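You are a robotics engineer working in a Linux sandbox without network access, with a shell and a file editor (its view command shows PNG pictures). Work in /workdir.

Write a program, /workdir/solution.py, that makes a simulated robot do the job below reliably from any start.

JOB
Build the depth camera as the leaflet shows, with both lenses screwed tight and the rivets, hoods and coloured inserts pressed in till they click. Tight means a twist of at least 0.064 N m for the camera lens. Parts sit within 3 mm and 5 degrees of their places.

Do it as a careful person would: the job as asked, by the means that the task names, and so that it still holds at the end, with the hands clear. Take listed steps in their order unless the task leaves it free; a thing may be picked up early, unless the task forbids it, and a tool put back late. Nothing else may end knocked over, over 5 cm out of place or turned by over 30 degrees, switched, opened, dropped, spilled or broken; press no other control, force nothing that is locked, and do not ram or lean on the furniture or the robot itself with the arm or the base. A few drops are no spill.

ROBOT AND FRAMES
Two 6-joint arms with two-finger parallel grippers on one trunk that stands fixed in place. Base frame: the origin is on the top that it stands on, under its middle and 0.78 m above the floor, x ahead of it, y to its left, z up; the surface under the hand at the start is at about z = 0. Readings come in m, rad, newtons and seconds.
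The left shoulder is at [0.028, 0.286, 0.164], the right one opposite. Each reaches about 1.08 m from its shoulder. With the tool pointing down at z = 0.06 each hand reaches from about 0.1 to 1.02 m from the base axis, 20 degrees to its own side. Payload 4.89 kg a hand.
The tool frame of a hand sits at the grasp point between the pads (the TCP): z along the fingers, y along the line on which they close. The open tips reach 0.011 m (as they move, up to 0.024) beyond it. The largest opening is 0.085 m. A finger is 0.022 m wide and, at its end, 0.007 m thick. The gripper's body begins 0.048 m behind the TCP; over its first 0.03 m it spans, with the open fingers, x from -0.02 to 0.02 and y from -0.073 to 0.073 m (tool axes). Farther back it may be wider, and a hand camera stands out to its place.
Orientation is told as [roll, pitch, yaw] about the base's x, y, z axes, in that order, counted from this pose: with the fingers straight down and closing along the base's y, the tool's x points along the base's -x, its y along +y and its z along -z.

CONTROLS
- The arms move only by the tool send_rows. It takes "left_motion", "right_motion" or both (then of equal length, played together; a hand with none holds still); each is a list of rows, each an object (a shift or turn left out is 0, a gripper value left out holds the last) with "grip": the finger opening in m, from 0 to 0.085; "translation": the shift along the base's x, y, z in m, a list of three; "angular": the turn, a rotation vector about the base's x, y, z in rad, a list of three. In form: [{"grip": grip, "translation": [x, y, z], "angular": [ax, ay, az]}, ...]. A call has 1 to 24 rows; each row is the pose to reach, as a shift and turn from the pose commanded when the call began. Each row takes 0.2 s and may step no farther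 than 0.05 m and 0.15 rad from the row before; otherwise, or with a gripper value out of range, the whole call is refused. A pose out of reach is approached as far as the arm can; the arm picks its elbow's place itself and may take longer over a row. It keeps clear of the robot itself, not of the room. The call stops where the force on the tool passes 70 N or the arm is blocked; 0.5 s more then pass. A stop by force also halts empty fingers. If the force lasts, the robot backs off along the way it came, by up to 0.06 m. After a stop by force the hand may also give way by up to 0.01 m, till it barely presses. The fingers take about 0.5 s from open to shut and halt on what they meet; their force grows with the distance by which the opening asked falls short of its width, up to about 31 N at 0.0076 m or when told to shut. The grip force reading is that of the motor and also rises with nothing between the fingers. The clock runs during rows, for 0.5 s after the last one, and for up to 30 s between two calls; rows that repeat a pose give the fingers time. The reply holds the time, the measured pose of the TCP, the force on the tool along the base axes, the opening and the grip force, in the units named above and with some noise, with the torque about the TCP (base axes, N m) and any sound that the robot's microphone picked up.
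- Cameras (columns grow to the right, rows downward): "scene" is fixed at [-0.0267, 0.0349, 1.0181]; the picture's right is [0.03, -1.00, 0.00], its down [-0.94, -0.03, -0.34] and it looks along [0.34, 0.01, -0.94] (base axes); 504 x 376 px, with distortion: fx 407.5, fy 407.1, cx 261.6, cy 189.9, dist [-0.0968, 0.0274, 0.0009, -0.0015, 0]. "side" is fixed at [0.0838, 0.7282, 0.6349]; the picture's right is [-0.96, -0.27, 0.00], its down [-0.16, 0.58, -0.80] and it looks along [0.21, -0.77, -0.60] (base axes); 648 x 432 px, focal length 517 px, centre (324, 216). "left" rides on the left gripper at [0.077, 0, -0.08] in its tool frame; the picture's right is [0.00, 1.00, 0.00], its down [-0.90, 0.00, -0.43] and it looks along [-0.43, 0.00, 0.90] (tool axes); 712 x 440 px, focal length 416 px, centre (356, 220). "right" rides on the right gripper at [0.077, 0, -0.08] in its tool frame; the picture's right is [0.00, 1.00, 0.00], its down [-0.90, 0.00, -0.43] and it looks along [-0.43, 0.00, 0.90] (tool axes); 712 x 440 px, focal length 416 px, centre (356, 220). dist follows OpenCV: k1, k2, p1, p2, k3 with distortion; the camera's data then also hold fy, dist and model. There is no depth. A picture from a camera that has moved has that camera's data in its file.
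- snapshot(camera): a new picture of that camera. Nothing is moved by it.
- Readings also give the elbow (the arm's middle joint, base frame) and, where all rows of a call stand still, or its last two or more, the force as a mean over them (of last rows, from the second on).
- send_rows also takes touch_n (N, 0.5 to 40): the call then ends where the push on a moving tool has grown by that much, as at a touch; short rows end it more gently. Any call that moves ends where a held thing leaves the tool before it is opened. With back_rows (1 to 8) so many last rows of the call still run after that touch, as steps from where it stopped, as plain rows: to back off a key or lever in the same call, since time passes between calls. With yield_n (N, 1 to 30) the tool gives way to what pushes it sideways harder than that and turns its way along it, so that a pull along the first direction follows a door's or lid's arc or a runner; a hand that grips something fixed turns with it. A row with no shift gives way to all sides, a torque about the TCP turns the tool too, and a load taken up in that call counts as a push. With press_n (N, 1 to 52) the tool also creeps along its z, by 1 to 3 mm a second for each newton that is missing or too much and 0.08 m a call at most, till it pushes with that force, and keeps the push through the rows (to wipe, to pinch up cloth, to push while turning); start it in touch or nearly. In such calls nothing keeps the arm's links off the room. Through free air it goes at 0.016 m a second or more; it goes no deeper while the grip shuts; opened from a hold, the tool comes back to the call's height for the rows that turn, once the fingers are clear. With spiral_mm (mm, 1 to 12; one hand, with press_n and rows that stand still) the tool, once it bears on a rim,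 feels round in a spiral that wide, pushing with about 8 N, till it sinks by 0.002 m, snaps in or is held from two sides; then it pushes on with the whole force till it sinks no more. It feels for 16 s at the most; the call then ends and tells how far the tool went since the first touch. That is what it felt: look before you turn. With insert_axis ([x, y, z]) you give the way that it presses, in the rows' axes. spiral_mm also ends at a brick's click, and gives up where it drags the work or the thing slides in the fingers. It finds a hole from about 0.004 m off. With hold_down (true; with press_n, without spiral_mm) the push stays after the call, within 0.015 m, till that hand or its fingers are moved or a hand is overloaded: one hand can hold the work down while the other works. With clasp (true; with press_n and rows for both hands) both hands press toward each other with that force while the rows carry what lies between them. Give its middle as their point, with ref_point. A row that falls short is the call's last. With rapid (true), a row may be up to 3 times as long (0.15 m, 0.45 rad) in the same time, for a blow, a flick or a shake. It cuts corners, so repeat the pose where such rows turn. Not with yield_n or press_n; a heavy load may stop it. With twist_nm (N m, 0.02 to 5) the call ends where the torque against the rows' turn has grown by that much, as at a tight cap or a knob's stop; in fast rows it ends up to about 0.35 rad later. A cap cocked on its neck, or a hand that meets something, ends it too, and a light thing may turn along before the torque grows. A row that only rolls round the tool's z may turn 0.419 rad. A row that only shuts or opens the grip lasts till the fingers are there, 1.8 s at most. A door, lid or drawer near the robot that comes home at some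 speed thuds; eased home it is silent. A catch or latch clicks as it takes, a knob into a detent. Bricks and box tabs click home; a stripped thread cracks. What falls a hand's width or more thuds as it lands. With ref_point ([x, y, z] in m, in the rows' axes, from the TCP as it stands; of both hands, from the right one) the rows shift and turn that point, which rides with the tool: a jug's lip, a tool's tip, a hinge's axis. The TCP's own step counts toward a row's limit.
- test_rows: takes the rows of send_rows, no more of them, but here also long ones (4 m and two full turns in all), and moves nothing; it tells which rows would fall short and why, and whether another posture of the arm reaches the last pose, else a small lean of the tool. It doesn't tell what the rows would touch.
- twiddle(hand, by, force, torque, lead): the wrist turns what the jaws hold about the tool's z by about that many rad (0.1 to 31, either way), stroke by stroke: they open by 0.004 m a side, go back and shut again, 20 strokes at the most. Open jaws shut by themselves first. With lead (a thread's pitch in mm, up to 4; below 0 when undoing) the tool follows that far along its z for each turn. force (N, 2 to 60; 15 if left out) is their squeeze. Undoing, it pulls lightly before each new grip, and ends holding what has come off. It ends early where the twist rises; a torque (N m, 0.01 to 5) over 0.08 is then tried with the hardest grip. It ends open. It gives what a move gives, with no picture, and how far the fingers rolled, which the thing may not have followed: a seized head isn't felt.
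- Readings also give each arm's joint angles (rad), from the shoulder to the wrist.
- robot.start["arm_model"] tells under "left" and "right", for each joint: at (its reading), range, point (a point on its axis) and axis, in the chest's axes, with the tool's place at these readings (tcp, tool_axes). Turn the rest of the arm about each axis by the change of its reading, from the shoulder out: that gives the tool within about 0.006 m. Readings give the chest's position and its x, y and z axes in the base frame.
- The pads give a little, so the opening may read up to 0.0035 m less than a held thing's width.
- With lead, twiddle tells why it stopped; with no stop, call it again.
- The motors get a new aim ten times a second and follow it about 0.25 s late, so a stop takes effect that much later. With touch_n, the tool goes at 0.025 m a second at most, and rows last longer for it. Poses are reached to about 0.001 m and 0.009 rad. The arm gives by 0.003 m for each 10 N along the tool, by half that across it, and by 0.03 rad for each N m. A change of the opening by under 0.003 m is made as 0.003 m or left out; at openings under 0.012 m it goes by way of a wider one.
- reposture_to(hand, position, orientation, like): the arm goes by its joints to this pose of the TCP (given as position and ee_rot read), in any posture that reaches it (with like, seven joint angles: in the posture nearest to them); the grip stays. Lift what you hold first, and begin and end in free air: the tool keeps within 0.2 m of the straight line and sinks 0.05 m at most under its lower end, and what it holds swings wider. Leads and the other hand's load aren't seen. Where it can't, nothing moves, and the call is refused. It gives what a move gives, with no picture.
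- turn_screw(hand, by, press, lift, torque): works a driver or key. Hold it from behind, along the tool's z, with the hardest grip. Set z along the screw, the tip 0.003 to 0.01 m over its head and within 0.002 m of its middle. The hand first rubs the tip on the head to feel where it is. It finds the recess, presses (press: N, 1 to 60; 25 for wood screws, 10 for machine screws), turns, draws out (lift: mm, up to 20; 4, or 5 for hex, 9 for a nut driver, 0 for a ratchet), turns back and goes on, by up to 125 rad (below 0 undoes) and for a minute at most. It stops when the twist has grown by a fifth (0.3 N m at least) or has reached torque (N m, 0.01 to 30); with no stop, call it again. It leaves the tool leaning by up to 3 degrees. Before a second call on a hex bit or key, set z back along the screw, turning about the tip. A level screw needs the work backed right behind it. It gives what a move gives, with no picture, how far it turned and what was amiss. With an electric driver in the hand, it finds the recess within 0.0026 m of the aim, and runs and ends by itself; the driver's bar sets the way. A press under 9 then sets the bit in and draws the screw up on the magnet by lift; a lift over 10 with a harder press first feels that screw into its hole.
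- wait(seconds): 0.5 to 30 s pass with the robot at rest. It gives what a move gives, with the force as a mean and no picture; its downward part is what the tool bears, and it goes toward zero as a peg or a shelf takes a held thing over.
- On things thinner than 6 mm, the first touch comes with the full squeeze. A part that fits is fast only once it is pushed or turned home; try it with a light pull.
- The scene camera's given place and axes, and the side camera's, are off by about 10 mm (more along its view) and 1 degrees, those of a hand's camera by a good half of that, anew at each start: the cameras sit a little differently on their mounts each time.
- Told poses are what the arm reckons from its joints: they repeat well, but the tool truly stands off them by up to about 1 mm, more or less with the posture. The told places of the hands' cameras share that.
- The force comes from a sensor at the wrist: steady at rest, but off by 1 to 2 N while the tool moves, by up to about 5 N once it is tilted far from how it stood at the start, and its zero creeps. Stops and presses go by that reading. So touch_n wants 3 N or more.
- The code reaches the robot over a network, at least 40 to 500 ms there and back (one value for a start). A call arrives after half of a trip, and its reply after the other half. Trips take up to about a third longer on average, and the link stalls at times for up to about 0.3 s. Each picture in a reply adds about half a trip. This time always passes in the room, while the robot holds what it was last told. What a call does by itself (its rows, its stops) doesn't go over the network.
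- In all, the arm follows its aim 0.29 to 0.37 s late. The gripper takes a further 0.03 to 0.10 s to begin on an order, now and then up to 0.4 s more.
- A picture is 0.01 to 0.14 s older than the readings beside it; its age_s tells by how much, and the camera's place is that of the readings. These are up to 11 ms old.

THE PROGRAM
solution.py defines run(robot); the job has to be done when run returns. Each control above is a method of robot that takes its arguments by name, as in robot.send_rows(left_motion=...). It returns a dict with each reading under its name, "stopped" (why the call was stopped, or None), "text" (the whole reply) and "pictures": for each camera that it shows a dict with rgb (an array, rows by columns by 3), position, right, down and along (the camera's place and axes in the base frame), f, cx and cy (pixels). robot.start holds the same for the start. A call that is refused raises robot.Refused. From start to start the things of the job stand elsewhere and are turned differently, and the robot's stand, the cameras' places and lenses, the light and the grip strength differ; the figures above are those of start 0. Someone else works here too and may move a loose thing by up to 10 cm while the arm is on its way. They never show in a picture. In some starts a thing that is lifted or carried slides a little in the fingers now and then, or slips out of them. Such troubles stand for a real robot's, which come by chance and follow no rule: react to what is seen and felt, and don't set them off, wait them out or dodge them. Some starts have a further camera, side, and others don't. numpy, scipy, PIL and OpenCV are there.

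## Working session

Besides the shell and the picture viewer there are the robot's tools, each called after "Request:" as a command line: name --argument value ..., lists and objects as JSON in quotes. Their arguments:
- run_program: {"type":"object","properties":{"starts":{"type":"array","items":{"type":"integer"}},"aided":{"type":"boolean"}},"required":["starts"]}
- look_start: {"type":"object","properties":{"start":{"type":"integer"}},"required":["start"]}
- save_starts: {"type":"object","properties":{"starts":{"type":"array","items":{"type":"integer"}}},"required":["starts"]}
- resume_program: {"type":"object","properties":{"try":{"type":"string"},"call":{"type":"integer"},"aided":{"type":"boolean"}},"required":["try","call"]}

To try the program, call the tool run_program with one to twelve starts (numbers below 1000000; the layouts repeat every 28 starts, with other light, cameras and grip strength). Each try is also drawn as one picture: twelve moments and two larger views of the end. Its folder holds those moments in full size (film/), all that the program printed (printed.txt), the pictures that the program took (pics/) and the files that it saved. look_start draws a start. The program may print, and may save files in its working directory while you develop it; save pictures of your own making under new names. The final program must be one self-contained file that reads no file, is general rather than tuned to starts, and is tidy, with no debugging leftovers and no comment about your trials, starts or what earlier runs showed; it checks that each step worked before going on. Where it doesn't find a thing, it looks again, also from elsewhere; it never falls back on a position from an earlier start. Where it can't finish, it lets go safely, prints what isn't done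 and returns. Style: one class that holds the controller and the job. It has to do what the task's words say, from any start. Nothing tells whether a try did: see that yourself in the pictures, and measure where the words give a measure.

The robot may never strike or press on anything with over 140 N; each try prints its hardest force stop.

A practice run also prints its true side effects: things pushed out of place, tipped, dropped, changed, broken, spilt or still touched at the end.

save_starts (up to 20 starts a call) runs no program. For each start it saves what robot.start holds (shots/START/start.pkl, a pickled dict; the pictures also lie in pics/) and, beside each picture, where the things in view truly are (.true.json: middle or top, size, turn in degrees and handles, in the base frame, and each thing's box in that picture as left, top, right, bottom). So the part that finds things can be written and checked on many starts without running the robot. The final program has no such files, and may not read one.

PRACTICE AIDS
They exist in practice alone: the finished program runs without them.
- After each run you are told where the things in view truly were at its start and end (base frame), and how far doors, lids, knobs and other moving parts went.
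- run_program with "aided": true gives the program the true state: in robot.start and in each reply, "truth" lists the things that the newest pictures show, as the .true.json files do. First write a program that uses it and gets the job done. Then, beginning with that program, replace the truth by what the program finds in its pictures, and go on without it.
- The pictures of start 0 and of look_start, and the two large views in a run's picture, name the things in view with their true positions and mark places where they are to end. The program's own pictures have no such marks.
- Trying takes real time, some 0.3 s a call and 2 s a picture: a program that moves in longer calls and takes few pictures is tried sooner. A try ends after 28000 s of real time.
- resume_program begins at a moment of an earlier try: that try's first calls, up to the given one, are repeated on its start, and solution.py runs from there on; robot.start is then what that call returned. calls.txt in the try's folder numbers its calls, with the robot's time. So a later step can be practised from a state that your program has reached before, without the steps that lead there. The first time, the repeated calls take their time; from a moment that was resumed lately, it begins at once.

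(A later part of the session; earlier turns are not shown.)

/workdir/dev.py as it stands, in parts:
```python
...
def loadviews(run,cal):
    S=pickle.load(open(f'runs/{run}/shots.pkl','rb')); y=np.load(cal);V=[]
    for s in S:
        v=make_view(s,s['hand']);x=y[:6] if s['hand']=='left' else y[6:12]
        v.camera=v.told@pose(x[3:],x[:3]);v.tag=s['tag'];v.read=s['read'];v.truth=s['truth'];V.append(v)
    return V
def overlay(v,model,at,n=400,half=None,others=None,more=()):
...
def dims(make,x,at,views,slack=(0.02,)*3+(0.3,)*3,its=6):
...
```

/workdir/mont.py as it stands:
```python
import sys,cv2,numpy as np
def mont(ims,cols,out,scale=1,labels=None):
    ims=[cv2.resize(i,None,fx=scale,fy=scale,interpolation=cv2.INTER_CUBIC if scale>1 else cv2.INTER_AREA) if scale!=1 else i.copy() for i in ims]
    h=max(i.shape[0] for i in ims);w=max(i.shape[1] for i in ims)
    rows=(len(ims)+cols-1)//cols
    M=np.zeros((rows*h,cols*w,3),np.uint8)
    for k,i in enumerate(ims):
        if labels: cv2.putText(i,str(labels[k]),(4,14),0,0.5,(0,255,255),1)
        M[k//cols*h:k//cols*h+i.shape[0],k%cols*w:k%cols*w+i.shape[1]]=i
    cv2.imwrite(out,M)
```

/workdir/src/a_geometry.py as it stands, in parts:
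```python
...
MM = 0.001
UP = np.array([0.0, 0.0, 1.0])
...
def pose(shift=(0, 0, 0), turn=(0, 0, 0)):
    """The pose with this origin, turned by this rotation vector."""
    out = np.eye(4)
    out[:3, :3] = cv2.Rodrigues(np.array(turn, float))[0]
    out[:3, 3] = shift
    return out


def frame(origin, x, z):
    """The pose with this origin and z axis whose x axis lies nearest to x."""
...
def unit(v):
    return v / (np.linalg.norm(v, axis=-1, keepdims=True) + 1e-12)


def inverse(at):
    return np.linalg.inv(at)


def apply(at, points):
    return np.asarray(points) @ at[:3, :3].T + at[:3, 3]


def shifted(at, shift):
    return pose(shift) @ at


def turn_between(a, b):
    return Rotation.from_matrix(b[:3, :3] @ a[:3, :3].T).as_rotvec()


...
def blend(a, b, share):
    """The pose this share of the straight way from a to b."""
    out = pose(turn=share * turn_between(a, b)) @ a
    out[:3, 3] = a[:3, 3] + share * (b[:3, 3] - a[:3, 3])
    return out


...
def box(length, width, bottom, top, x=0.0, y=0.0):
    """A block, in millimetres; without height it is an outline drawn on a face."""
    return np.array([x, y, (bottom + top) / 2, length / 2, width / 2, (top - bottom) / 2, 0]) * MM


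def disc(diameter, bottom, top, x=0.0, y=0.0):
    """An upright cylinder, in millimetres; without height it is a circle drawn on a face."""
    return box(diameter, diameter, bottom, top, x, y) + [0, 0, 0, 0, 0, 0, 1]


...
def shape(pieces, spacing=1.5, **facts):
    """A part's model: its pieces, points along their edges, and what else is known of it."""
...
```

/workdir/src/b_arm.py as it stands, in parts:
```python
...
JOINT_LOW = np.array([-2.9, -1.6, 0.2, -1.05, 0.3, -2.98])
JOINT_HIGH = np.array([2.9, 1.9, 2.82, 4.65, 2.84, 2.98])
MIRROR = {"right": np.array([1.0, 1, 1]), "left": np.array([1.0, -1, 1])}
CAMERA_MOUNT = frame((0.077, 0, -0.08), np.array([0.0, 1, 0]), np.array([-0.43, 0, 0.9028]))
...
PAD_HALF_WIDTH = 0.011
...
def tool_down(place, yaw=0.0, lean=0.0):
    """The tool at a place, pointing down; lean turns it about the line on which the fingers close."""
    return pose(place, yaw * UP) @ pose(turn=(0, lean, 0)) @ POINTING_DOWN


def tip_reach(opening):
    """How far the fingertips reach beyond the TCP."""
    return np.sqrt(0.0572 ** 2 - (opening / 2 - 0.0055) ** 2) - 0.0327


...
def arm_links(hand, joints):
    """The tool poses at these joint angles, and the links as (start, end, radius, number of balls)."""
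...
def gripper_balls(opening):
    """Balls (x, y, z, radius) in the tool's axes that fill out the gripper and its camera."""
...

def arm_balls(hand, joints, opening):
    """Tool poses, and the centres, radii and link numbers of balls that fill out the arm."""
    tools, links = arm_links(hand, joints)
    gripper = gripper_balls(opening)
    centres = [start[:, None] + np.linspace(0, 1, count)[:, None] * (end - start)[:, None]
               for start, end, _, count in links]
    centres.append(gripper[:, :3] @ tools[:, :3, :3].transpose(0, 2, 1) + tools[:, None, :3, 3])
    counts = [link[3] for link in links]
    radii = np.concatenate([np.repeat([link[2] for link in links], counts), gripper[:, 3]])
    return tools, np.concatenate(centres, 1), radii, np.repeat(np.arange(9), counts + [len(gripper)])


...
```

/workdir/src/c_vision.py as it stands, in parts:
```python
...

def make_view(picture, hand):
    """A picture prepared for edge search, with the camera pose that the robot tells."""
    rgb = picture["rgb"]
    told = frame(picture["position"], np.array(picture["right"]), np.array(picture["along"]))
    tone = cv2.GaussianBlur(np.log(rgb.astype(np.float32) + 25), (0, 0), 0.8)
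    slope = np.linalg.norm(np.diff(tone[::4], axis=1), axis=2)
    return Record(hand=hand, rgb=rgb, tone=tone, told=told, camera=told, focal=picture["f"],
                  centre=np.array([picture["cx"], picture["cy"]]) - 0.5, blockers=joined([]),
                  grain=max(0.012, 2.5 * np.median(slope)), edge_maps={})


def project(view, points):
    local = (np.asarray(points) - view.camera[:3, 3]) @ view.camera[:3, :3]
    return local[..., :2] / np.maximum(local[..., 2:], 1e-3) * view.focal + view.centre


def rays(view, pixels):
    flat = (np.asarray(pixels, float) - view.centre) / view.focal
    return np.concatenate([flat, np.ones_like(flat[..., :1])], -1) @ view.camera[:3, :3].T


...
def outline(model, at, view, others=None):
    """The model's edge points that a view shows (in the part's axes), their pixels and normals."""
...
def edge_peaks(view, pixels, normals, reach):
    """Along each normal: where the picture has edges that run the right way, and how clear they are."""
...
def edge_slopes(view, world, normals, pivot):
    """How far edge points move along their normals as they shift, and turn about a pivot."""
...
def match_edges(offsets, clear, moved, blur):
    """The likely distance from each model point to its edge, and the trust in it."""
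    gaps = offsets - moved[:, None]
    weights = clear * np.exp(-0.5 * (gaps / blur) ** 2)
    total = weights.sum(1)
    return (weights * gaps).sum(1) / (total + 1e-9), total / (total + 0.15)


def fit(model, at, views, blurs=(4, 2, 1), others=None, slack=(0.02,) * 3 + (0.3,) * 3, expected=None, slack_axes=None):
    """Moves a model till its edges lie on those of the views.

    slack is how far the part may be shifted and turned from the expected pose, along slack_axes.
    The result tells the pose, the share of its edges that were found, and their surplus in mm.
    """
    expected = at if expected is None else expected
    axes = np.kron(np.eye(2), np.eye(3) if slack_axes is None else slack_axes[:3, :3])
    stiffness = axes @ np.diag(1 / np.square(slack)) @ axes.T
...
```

View /workdir/view/a.png

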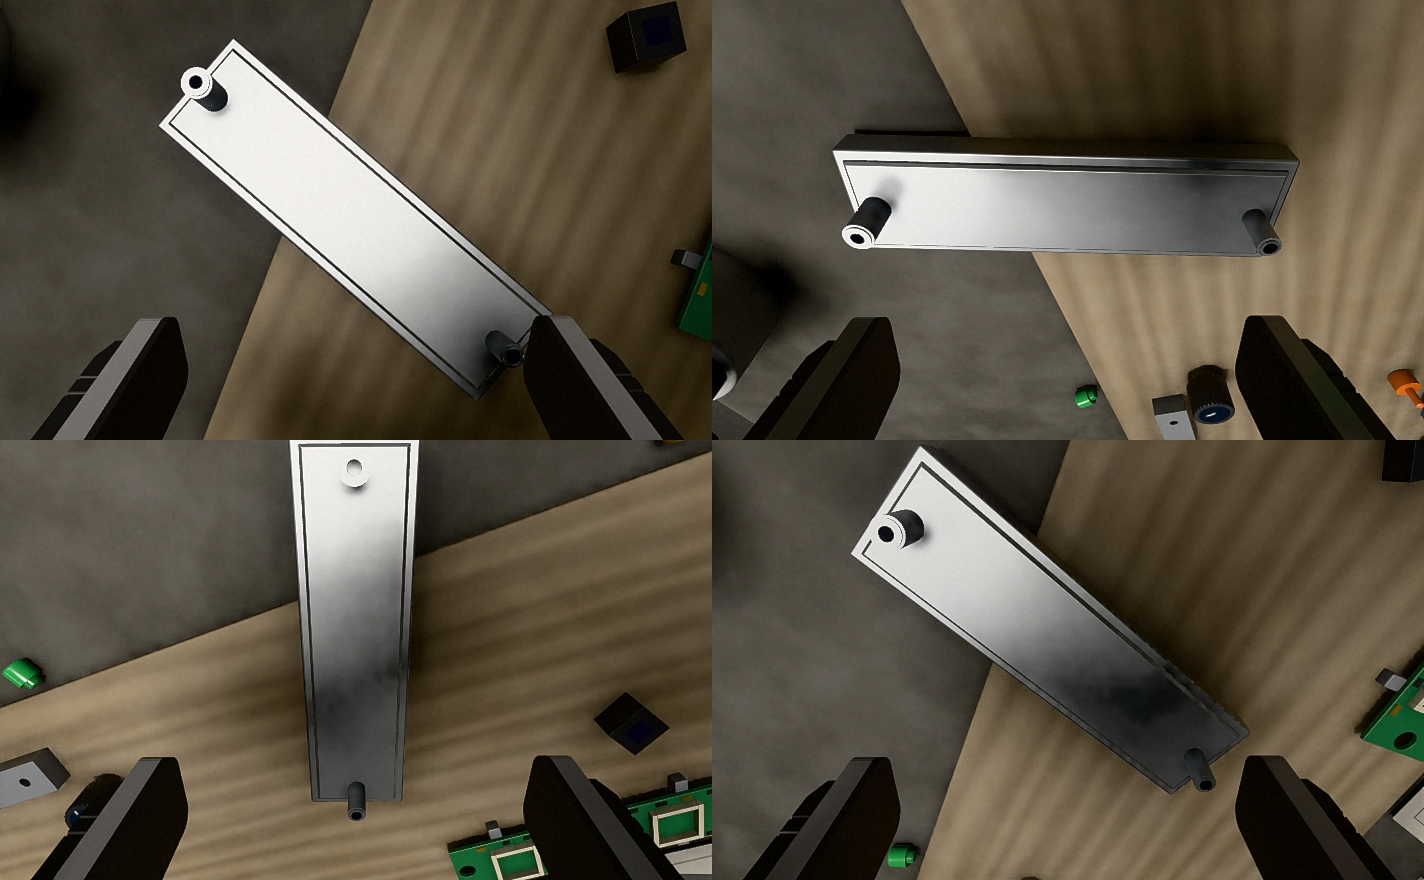

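View /workdir/view/b.png

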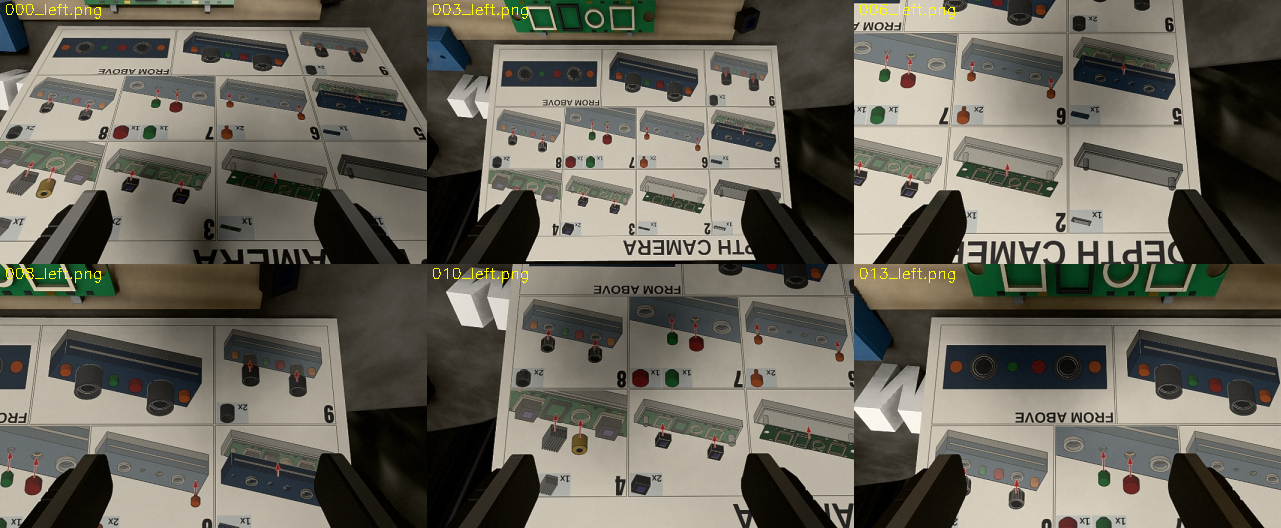

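```bash
cd /workdir && cat > t.py <<'E'
from dev import *
V=loadviews('004_start0','cal_004b.npy')
def cr(im,x,y,w,h,k): return cv2.resize(im[y:y+h,x:x+w],None,fx=k,fy=k,interpolation=cv2.INTER_CUBIC)
g=lambda k:((cv2.cvtColor(V[k].rgb,cv2.COLOR_RGB2BGR)/255.)**0.8*255).astype('u1')
L=cv2.imread('runs/003_start0/pics/006_left.png')[::-1,::-1].copy()
mont([cr(g(19),110,120,140,140,4),cr(g(18),140,25,140,140,4),cr(g(21),125,0,140,140,4),cr(g(19),470,130,140,140,4),cr(L,110,100,187,130,3),cr(L,330,100,187,130,3)],3,'view/a.png')
E
python t.py
```

```text
(no output)
```

View /workdir/view/a.png

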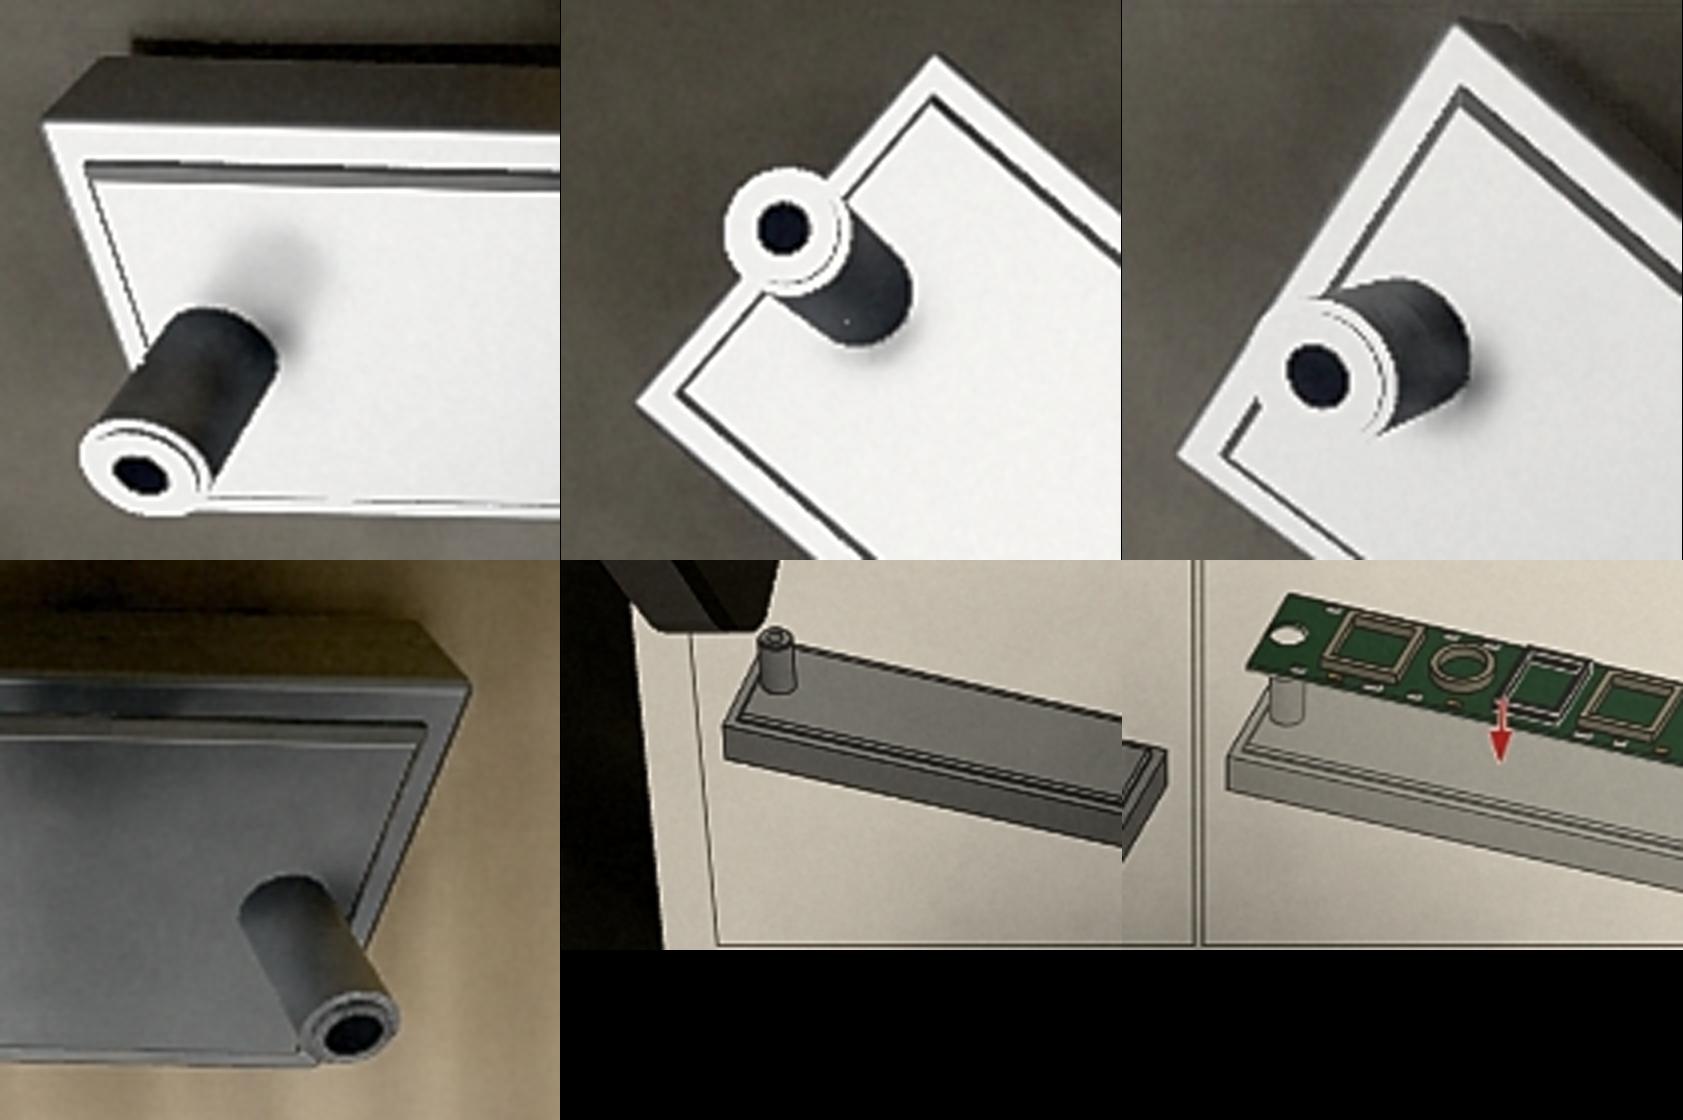

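```bash
cd /workdir && cat > t.py <<'E'
from dev import *
V=loadviews('004_start0','cal_004b.npy');ims=[]
def at_(c,yaw,h,tilt=0): return pose(c,(0,0,np.radians(yaw)))@pose(turn=(0,np.radians(tilt),0))@pose((0,0,-h/2*MM))
flat=(0.02,)*3+(0.002,0.002,0.3)
for tilt in (-1.3,):
  m,at=dims(lambda h,h2,lx,ly,top,t2,xp,d1,d2,di,e1,e2:shape([box(200,56,0,h),box(lx,ly,h,h2),disc(d1,h2,t2,-xp),disc(d2,h2,t2,xp),disc(e1,t2,top,-xp),disc(e2,t2,top,xp),disc(di,top,top,-xp),disc(di,top,top,xp)]),[15,18,191,47,43,41.5,86,14,11,6,12,9],at_([0.244,0.001,0.026],-20,43,tilt),V[18:23])
for k in (18,19,20,21): ims.append(overlay(V[k],m,at,1000)[(330 if k==19 else 0):][:(340 if k==19 else 1000)] if k==19 else None)
a=ims[1];ims=[a]
sub=shape([disc(30,0,43,-86)])
for k in (18,21): 
    v=V[k];sub.pieces=m.pieces
    mm=Record(**vars(m));mm.middle=np.array([-.086,0,.025]);ims.append(overlay(v,mm,at,500,half=60))
ims=[a,np.hstack(ims[1:])]
m,at=dims(lambda l,w,h,x1,x2,x3,d1,d2:shape([box(l,w,0,h),disc(d1,h,h,x1),disc(d1,h,h,x2),disc(d2,h,h,x3)]),[120,24,14,-45,0,45,6.4,8.4],at_([0.258,-0.263,0.013],-90,14),V[53:62],flat)
ims.append(overlay(V[59],m,at,1000)[330:670])
cv2.imwrite('view/a.png',np.vstack(ims))
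E
python t.py
```

```text
{'h': 12.4, 'h2': 16.92, 'lx': 189.41, 'ly': 46.48, 'top': 39.19, 't2': 38.74, 'xp': 86.05, 'd1': 12.94, 'd2': 8.67, 'di': 7.91, 'e1': 12.08, 'e2': 7.8} share 0.59 at [244.226   1.898   8.599] z [-0.04  -0.056  0.998]
{'l': 119.73, 'w': 23.96, 'h': 13.25, 'x1': -45.03, 'x2': -0.04, 'x3': 45.08, 'd1': 6.01, 'd2': 8.99} share 0.81 at [ 257.212 -263.569    6.262] z [-0.003 -0.     1.   ]
```

View /workdir/view/a.png

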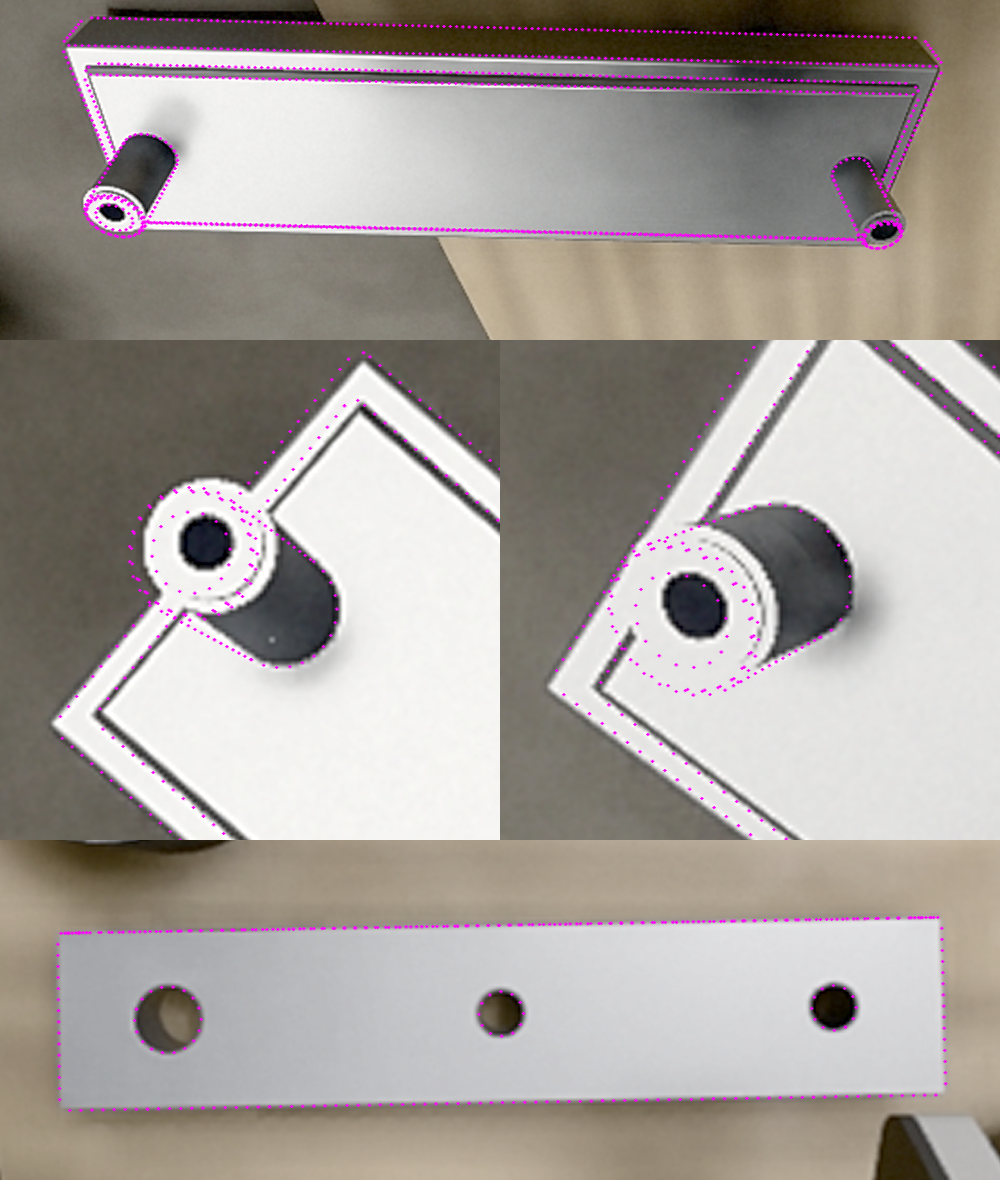

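```bash
cd /workdir && cat > t.py <<'E'
from dev import *
V=loadviews('004_start0','cal_004b.npy');ims=[]
def tri(obs):
    A=np.zeros((3,3));b=np.zeros(3)
    for k,p in obs:
        r=unit(rays(V[k],p));P=np.eye(3)-np.outer(r,r);A+=P;b+=P@V[k].camera[:3,3]
    x=np.linalg.solve(A,b);print(x*1e3,[np.round(project(V[k],x)-p,1).tolist() for k,p in obs]);return x
z=lambda x0,y0,px,py,ox,oy:np.array([x0+(px-ox+.5)/4-.5,y0+(py-oy+.5)/4-.5])
a=tri([(19,z(110,120,140,474,0,0)),(18,z(140,25,783,228,560,0)),(21,z(125,0,1318,376,1122,0))])
c1=tri([(19,z(110,120,43,123,0,0)),(18,z(140,25,934,55,560,0)),(21,z(125,0,1456,25,1122,0))])
c2=tri([(18,z(140,25,637,402,560,0)),(21,z(125,0,1178,454,1122,0))])
c3=tri([(19,z(110,120,85,161,0,0)),(18,z(140,25,934,93,560,0)),(21,z(125,0,1461,88,1122,0))])
c4=tri([(19,z(110,120,92,179,0,0)),(18,z(140,25,933,103,560,0)),(21,z(125,0,1461,109,1122,0))])
b=tri([(19,z(470,130,353,1032,0,560)),(18,[512.5,355]),(20,[356.5,375]),(21,[494,344])])
def at_(c,yaw,h,tilt=0): return pose(c,(0,0,np.radians(yaw)))@pose(turn=(0,np.radians(tilt),0))@pose((0,0,-h/2*MM))
at=frame((a+b)/2,b-a,np.cross(b-a,c1-c2)*np.sign(np.cross(b-a,c1-c2)[2]));print(at,np.linalg.norm(a-b))
for c in (c1,c2,c3,c4):print(apply(inverse(at),c)*1e3)
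at=at@pose((0,0,-.043))
m,at=dims(lambda h,h2,lx,ly,t2,d1,d2,di,e1,e2:shape([box(200,56,0,h),box(lx,ly,h,h2),disc(d1,h2,t2,-86),disc(d2,h2,t2,86),disc(e1,t2,43,-86),disc(e2,t2,43,86),disc(di,43,43,-86),disc(di,43,43,86)]),[16,19,191,47,42,14,11,5.6,12,9],at,V[18:23],(0.001,)*3+(0.003,)*3)
a=overlay(V[19],m,at,1000)[330:670];ims=[]
for k in (18,21): 
    v=V[k]
    mm=Record(**vars(m));mm.middle=np.array([-.086,0,.025]);ims.append(overlay(v,mm,at,500,half=60))
cv2.imwrite('view/a.png',np.vstack([a,np.hstack(ims)]))
E
python t.py
```

```text
[162.494  30.279  46.12 ] [[0.7, -0.2], [-0.4, -0.6], [-0.1, 0.1]]
[159.933  60.027  20.878] [[0.9, -0.1], [-0.2, -0.6], [-0.3, 0.1]]
[141.423   9.041  19.545] [[-0.4, -0.1], [0.4, 0.0]]
[162.22   55.228  22.44 ] [[0.4, 0.1], [-0.3, -0.2], [0.2, -0.3]]
[163.142  53.691  24.278] [[1.0, 0.2], [-0.6, -0.5], [0.1, -0.4]]
[324.219 -27.341  49.208] [[0.1, -0.1], [0.4, 0.2], [0.4, -0.5], [-0.4, 0.5]]
[[ 0.942  0.335 -0.025  0.243]
 [-0.336  0.942 -0.017  0.001]
 [ 0.018  0.024  1.     0.048]
 [ 0.     0.     0.     1.   ]] 0.17171035492651568
[-98.704  26.543 -25.672]
[-99.052 -27.714 -25.672]
[-94.911  22.827 -24.086]
[-93.494  21.734 -22.246]
{'h': 16.69, 'h2': 20.92, 'lx': 189.47, 'ly': 46.49, 't2': 42.81, 'd1': 12.93, 'd2': 8.53, 'di': 6.79, 'e1': 12.91, 'e2': 7.75} share 0.57 at [244.277   1.786   4.512] z [-0.036 -0.044  0.998]
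```

View /workdir/view/a.png

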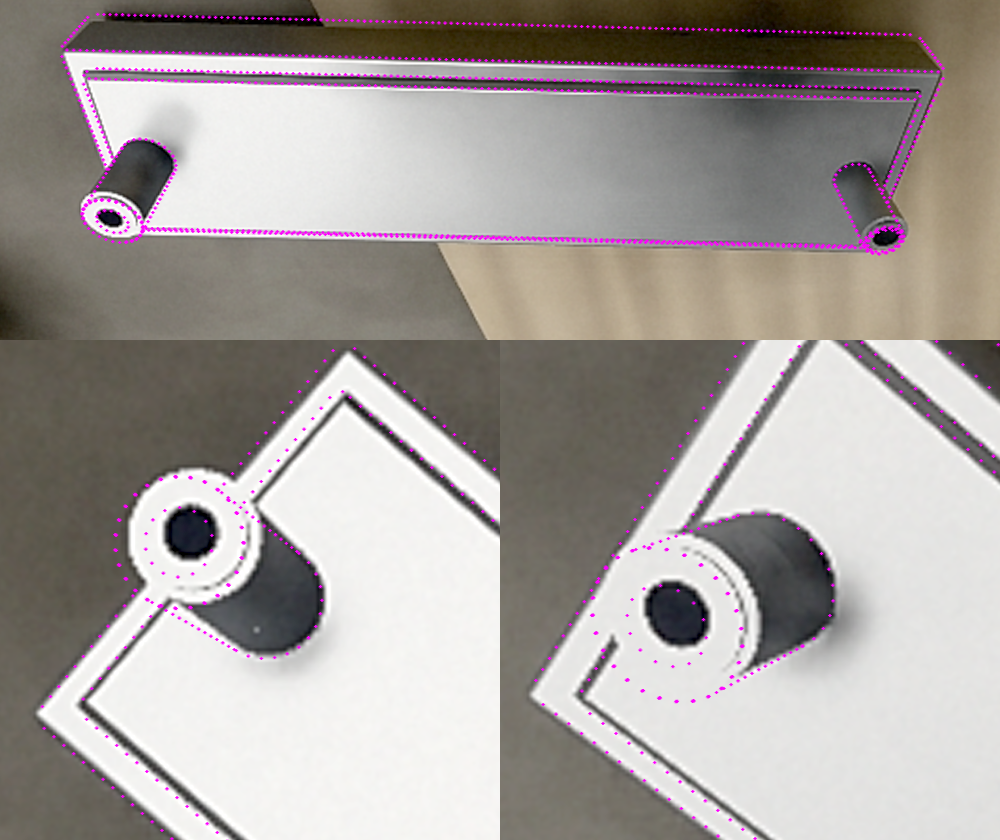

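```bash
cd /workdir && python - <<'E'
import re
p='src/b_arm.py';s=open(p).read()
s=s.replace("JOINT_HIGH = np.array([2.9, 1.9, 2.82, 4.65, 2.84, 2.98])","JOINT_HIGH = np.array([2.9, 1.9, 2.74, 4.65, 2.84, 2.98])\nPARKED = np.array([0.1, -0.45, 1.05, 0.6, np.pi / 2, 0.1])")
s=s.replace('''def arm_balls(hand, joints, opening):
    """Tool poses, and the centres, radii and link numbers of balls that fill out the arm."""
    tools, links = arm_links(hand, joints)
    gripper = gripper_balls(opening)
''','''def arm_balls(hand, joints, gripper):
    """The centres, radii and link numbers of balls that fill out the arm and its gripper."""
    tools, links = arm_links(hand, joints)
''').replace("return tools, np.concatenate(centres, 1)","return np.concatenate(centres, 1)")
s+='''

def straight(start, end, step=0.04, turn_step=0.12):
    """Poses on the straight way from start to end."""
    count = int(max(np.linalg.norm(end[:3, 3] - start[:3, 3]) / step,
                    np.linalg.norm(turn_between(start, end)) / turn_step)) + 1
    return [blend(start, end, (k + 1) / count) for k in range(count)]


def sweep(hand, start, end, step=0.04, turn_step=0.12):
    """Tool poses on the way from one posture to another along which all joints turn evenly."""
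    shares = np.linspace(0, 1, 41)
    tools = arm_links(hand, start + shares[:, None] * (end - start))[0]
    turns = (Rotation.from_matrix(tools[1:, :3, :3]) * Rotation.from_matrix(tools[:-1, :3, :3]).inv()).magnitude()
    effort = np.maximum(np.linalg.norm(np.diff(tools[:, :3, 3], axis=0), axis=1) / step, turns / turn_step)
    effort = np.concatenate([[0], np.cumsum(np.maximum(effort, np.abs(end - start).max() / 40 / 0.16) + 1e-9)])
    shares = np.interp(np.linspace(0, effort[-1], int(effort[-1]) + 2)[1:], effort, shares)
    return list(arm_links(hand, start + shares[:, None] * (end - start))[0])


def aiming(tool, point, distance):
    """The tool shifted so that its camera looks at a point from this distance."""
    camera = tool @ CAMERA_MOUNT
    return shifted(tool, point - distance * camera[:3, 2] - camera[:3, 3])
'''
open(p,'w').write(s)

p='src/c_vision.py';s=open(p).read()
i=s.index("def fit(")
s=s[:i]+'''def fit(model, at, views, blurs=(4, 2, 1), others=None, slack=FREE, expected=None, remount=False):
    """Moves a model till its edges lie on those of the views.

    slack is how far the part may be shifted and turned from the expected pose, in that pose's axes.
    With remount, the camera that took all the views is moved on its mount as well.
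    The result tells the pose, the share of its edges that were found, and their surplus in mm.
    """
    expected = at if expected is None else expected
    axes = np.eye(12)
    axes[:6, :6] = np.kron(np.eye(2), expected[:3, :3])
    mount_slack = np.repeat((0.01, 0.01) if remount else (1e-7, 1e-7), 3)
    stiffness = axes @ np.diag(1 / np.square([*slack, *mount_slack])) @ axes.T
    for blur in blurs:
        pivot = apply(at, model.middle)
        slopes, peaks, lengths = [], [], []
        for view in views:
            edge = outline(model, at, view, others)
            if len(edge.points):
                world = apply(at, edge.points)
                of_camera = edge_slopes(view, world, edge.normals, view.camera[:3, 3])
                slopes.append(np.hstack([edge_slopes(view, world, edge.normals, pivot),
                                         -of_camera @ np.kron(np.eye(2), view.camera[:3, :3])]))
                peaks.append(edge_peaks(view, edge.pixels, edge.normals, int(2.5 * blur + 1)))
                lengths.append(edge.lengths)
        if not slopes:
            return Record(at=at, share=0.0, surplus=0.0, seen=0.0)
        slopes, lengths = np.vstack(slopes), np.concatenate(lengths)
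        offsets, clear = (np.vstack(column) for column in zip(*peaks))
        off = np.concatenate([pivot - apply(expected, model.middle), turn_between(expected, at), np.zeros(6)])
        step = np.zeros(12)
        for width in blur * np.array([1, 1, 0.85, 0.85, 0.7, 0.7]):
            gaps, trust = match_edges(offsets, clear, slopes @ step, width)
            weighted = slopes.T * trust * lengths / (4 * width ** 2)
            step += np.linalg.solve(weighted @ slopes + stiffness, weighted @ gaps - stiffness @ (off + step))
        at = pose(pivot + step[:3], step[3:6]) @ shifted(at, -pivot)
        for view in views if remount else ():
            view.camera = view.camera @ pose(step[6:9], step[9:])
    hits = (clear * np.exp(-0.5 * (offsets - (slopes @ step)[:, None]) ** 2)).max(1)
    return Record(at=at, share=np.average(hits, weights=lengths), seen=lengths.sum() * model.spacing / MM,
                  surplus=lengths @ (hits - 0.4) * model.spacing / MM)
'''
s=s.replace('''def make_view(''','''FREE = (0.02, 0.02, 0.02, 0.3, 0.3, 0.3)             # slack of a fit: shifts in m, turns in rad
LEVEL = (0.02, 0.02, 0.0003, 0.0003, 0.0003, 0.3)


def make_view(''',1)
open(p,'w').write(s)
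E
cat > src/d_parts.py <<'E'


# ---------------------------------------------------------------- the parts
# symmetry: in how many turns about its z axis a part looks the same (0: it is round).
# tips: how high above its origin the fingertips stay when they put it in.
# split: below this height one hand holds it when it is handed to the other.
# entry: how far above its seat it first meets the assembly.

def both_ends(make, x):
    return [make(-x), make(x)]


BACK = shape([box(200, 56, 0, 17), box(190.5, 46.5, 17, 21), disc(14, 21, 42, -86), disc(11, 21, 42, 86),
              *both_ends(lambda x: disc(5.8, 43, 43, x), 86)],
             name="camera back", symmetry=1, tips=4, entry=0)
BOARD = shape([box(188, 44, 0, 2), *both_ends(lambda x: box(30.8, 30.8, 2, 7.5, x), 52),
               *both_ends(lambda x: box(24.8, 24.8, 7.5, 7.5, x), 52), disc(24.8, 2, 7.5, -16), disc(18.8, 7.5, 7.5, -16),
               box(26.8, 34.8, 2, 7.5, 16), box(20.8, 28.8, 7.5, 7.5, 16), disc(14.8, 2, 2, -86), disc(11.8, 2, 2, 86)],
              name="circuit board", symmetry=1, tips=-2.5, entry=22)
COVER = shape([box(200, 56, 0, 30), *both_ends(lambda x: disc(24, 30, 34, x), 52),
               *both_ends(lambda x: disc(16, 34, 34, x), 52), *both_ends(lambda x: disc(6, 30, 30, x), 86),
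               disc(12, 30, 30, -16), disc(8, 30, 30, 16)],
              name="camera cover", symmetry=1, tips=12, entry=26)
SENSOR = shape([box(24, 24, 0.5, 18), box(12, 12, 18, 18)], 1.2,
               name="image sensor", symmetry=4, tips=8, split=7, entry=5.5)
PROJECTOR = shape([disc(18, 1, 18), disc(7.5, 18, 18)], 1.2,
                  name="dot projector", symmetry=0, tips=8, split=7, entry=5.5)
SINK = shape([box(20, 28, 0, 17)], 1.2, name="heat sink", symmetry=2, tips=8, split=7, entry=5.5)
RIVET = shape([disc(16, 13, 24), disc(5.4, 0, 13)], 1.0, name="push rivet", symmetry=0, tips=15.5, split=11, entry=13)
WINDOW = shape([disc(18, 4, 15.5), disc(11.6, 0, 4)], 1.0,
               name="projector window", symmetry=0, tips=6.5, split=8.5, entry=4)
STATUS = shape([disc(13, 4, 15.5), disc(7.6, 0, 4)], 0.8, name="status lens", symmetry=0, tips=6.5, split=8.5, entry=4)
LENS = shape([disc(27.6, 8, 30), disc(15.6, 0, 8), disc(21, 30, 30)], 1.4,
             name="camera lens", symmetry=0, tips=19, split=17, entry=8)
HOOD = shape([disc(36, 0, 34), disc(29, 34, 34), disc(29, 0, 0)], name="lens hood", symmetry=0, tips=18, split=16, entry=26)

# The leaflet's steps: each part with its seat (x and z, in mm) in the axes of the camera back.
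STEPS = [(BACK, 0, 0), (BOARD, 0, 21), (SENSOR, -52, 23), (SENSOR, 52, 23), (PROJECTOR, -16, 23), (SINK, 16, 23),
         (COVER, 0, 17), (RIVET, -86, 34), (RIVET, 86, 34), (WINDOW, -16, 43), (STATUS, 16, 43),
         (LENS, -52, 43), (LENS, 52, 43), (HOOD, -52, 47), (HOOD, 52, 47)]
MAT_HEIGHT = 0.006


def turns_of(model, count=24):
    """The turns about its own axis that leave a part looking the same."""
    count = model.symmetry or count
    return [pose(turn=UP * 2 * np.pi * k / count) for k in range(count)]


def grips_from_above(model):
    """Grips with which a part can be put in: the tool in the part's axes, the opening, and a cost."""
    long = model.size[0] > 0.1
    grips = []
    for turn in turns_of(model) if model.symmetry in (0, 4) else [pose(), pose(turn=UP * np.pi)]:
        for lean, along in itertools.product((0, -0.2, 0.2, -0.4, 0.4), (0, -0.025, 0.025) if long else (0,)):
            width = model.size[1]
            corner = np.array([along - np.sign(lean) * 0.005, 0, model.tips * MM])
            tool = tool_down(corner, 0, lean) @ pose((-np.sign(lean) * PAD_HALF_WIDTH, 0, -tip_reach(width)))
            grips.append(Record(tool=turn @ tool, width=width, cost=8 * abs(lean) + 60 * abs(along)))
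    return grips
E
cat > t.py <<'E'
from dev import *
exec(open('src/d_parts.py').read())
for g in grips_from_above(STATUS)[:5]:
    print(apply(g.tool,[[-.011,0,tip_reach(g.width)],[.011,0,tip_reach(g.width)]])*1e3, g.tool[:3,2])
print(arm_links('right',PARKED)[0])
E
python t.py
```

```text
[[ 11.    0.    6.5]
 [-11.    0.    6.5]] [ 0.  0. -1.]
[[  5.      0.      6.5  ]
 [-16.561   0.      2.129]] [ 0.199  0.    -0.98 ]
[[16.561  0.     2.129]
 [-5.     0.     6.5  ]] [-0.199  0.    -0.98 ]
[[  5.      0.      6.5  ]
 [-15.263   0.     -2.067]] [ 0.389  0.    -0.921]
[[15.263  0.    -2.067]
 [-5.     0.     6.5  ]] [-0.389  0.    -0.921]
[[[-1.     0.    -0.     0.182]
  [ 0.     1.     0.    -0.273]
  [ 0.     0.    -1.     0.628]
  [ 0.     0.     0.     1.   ]]]
```

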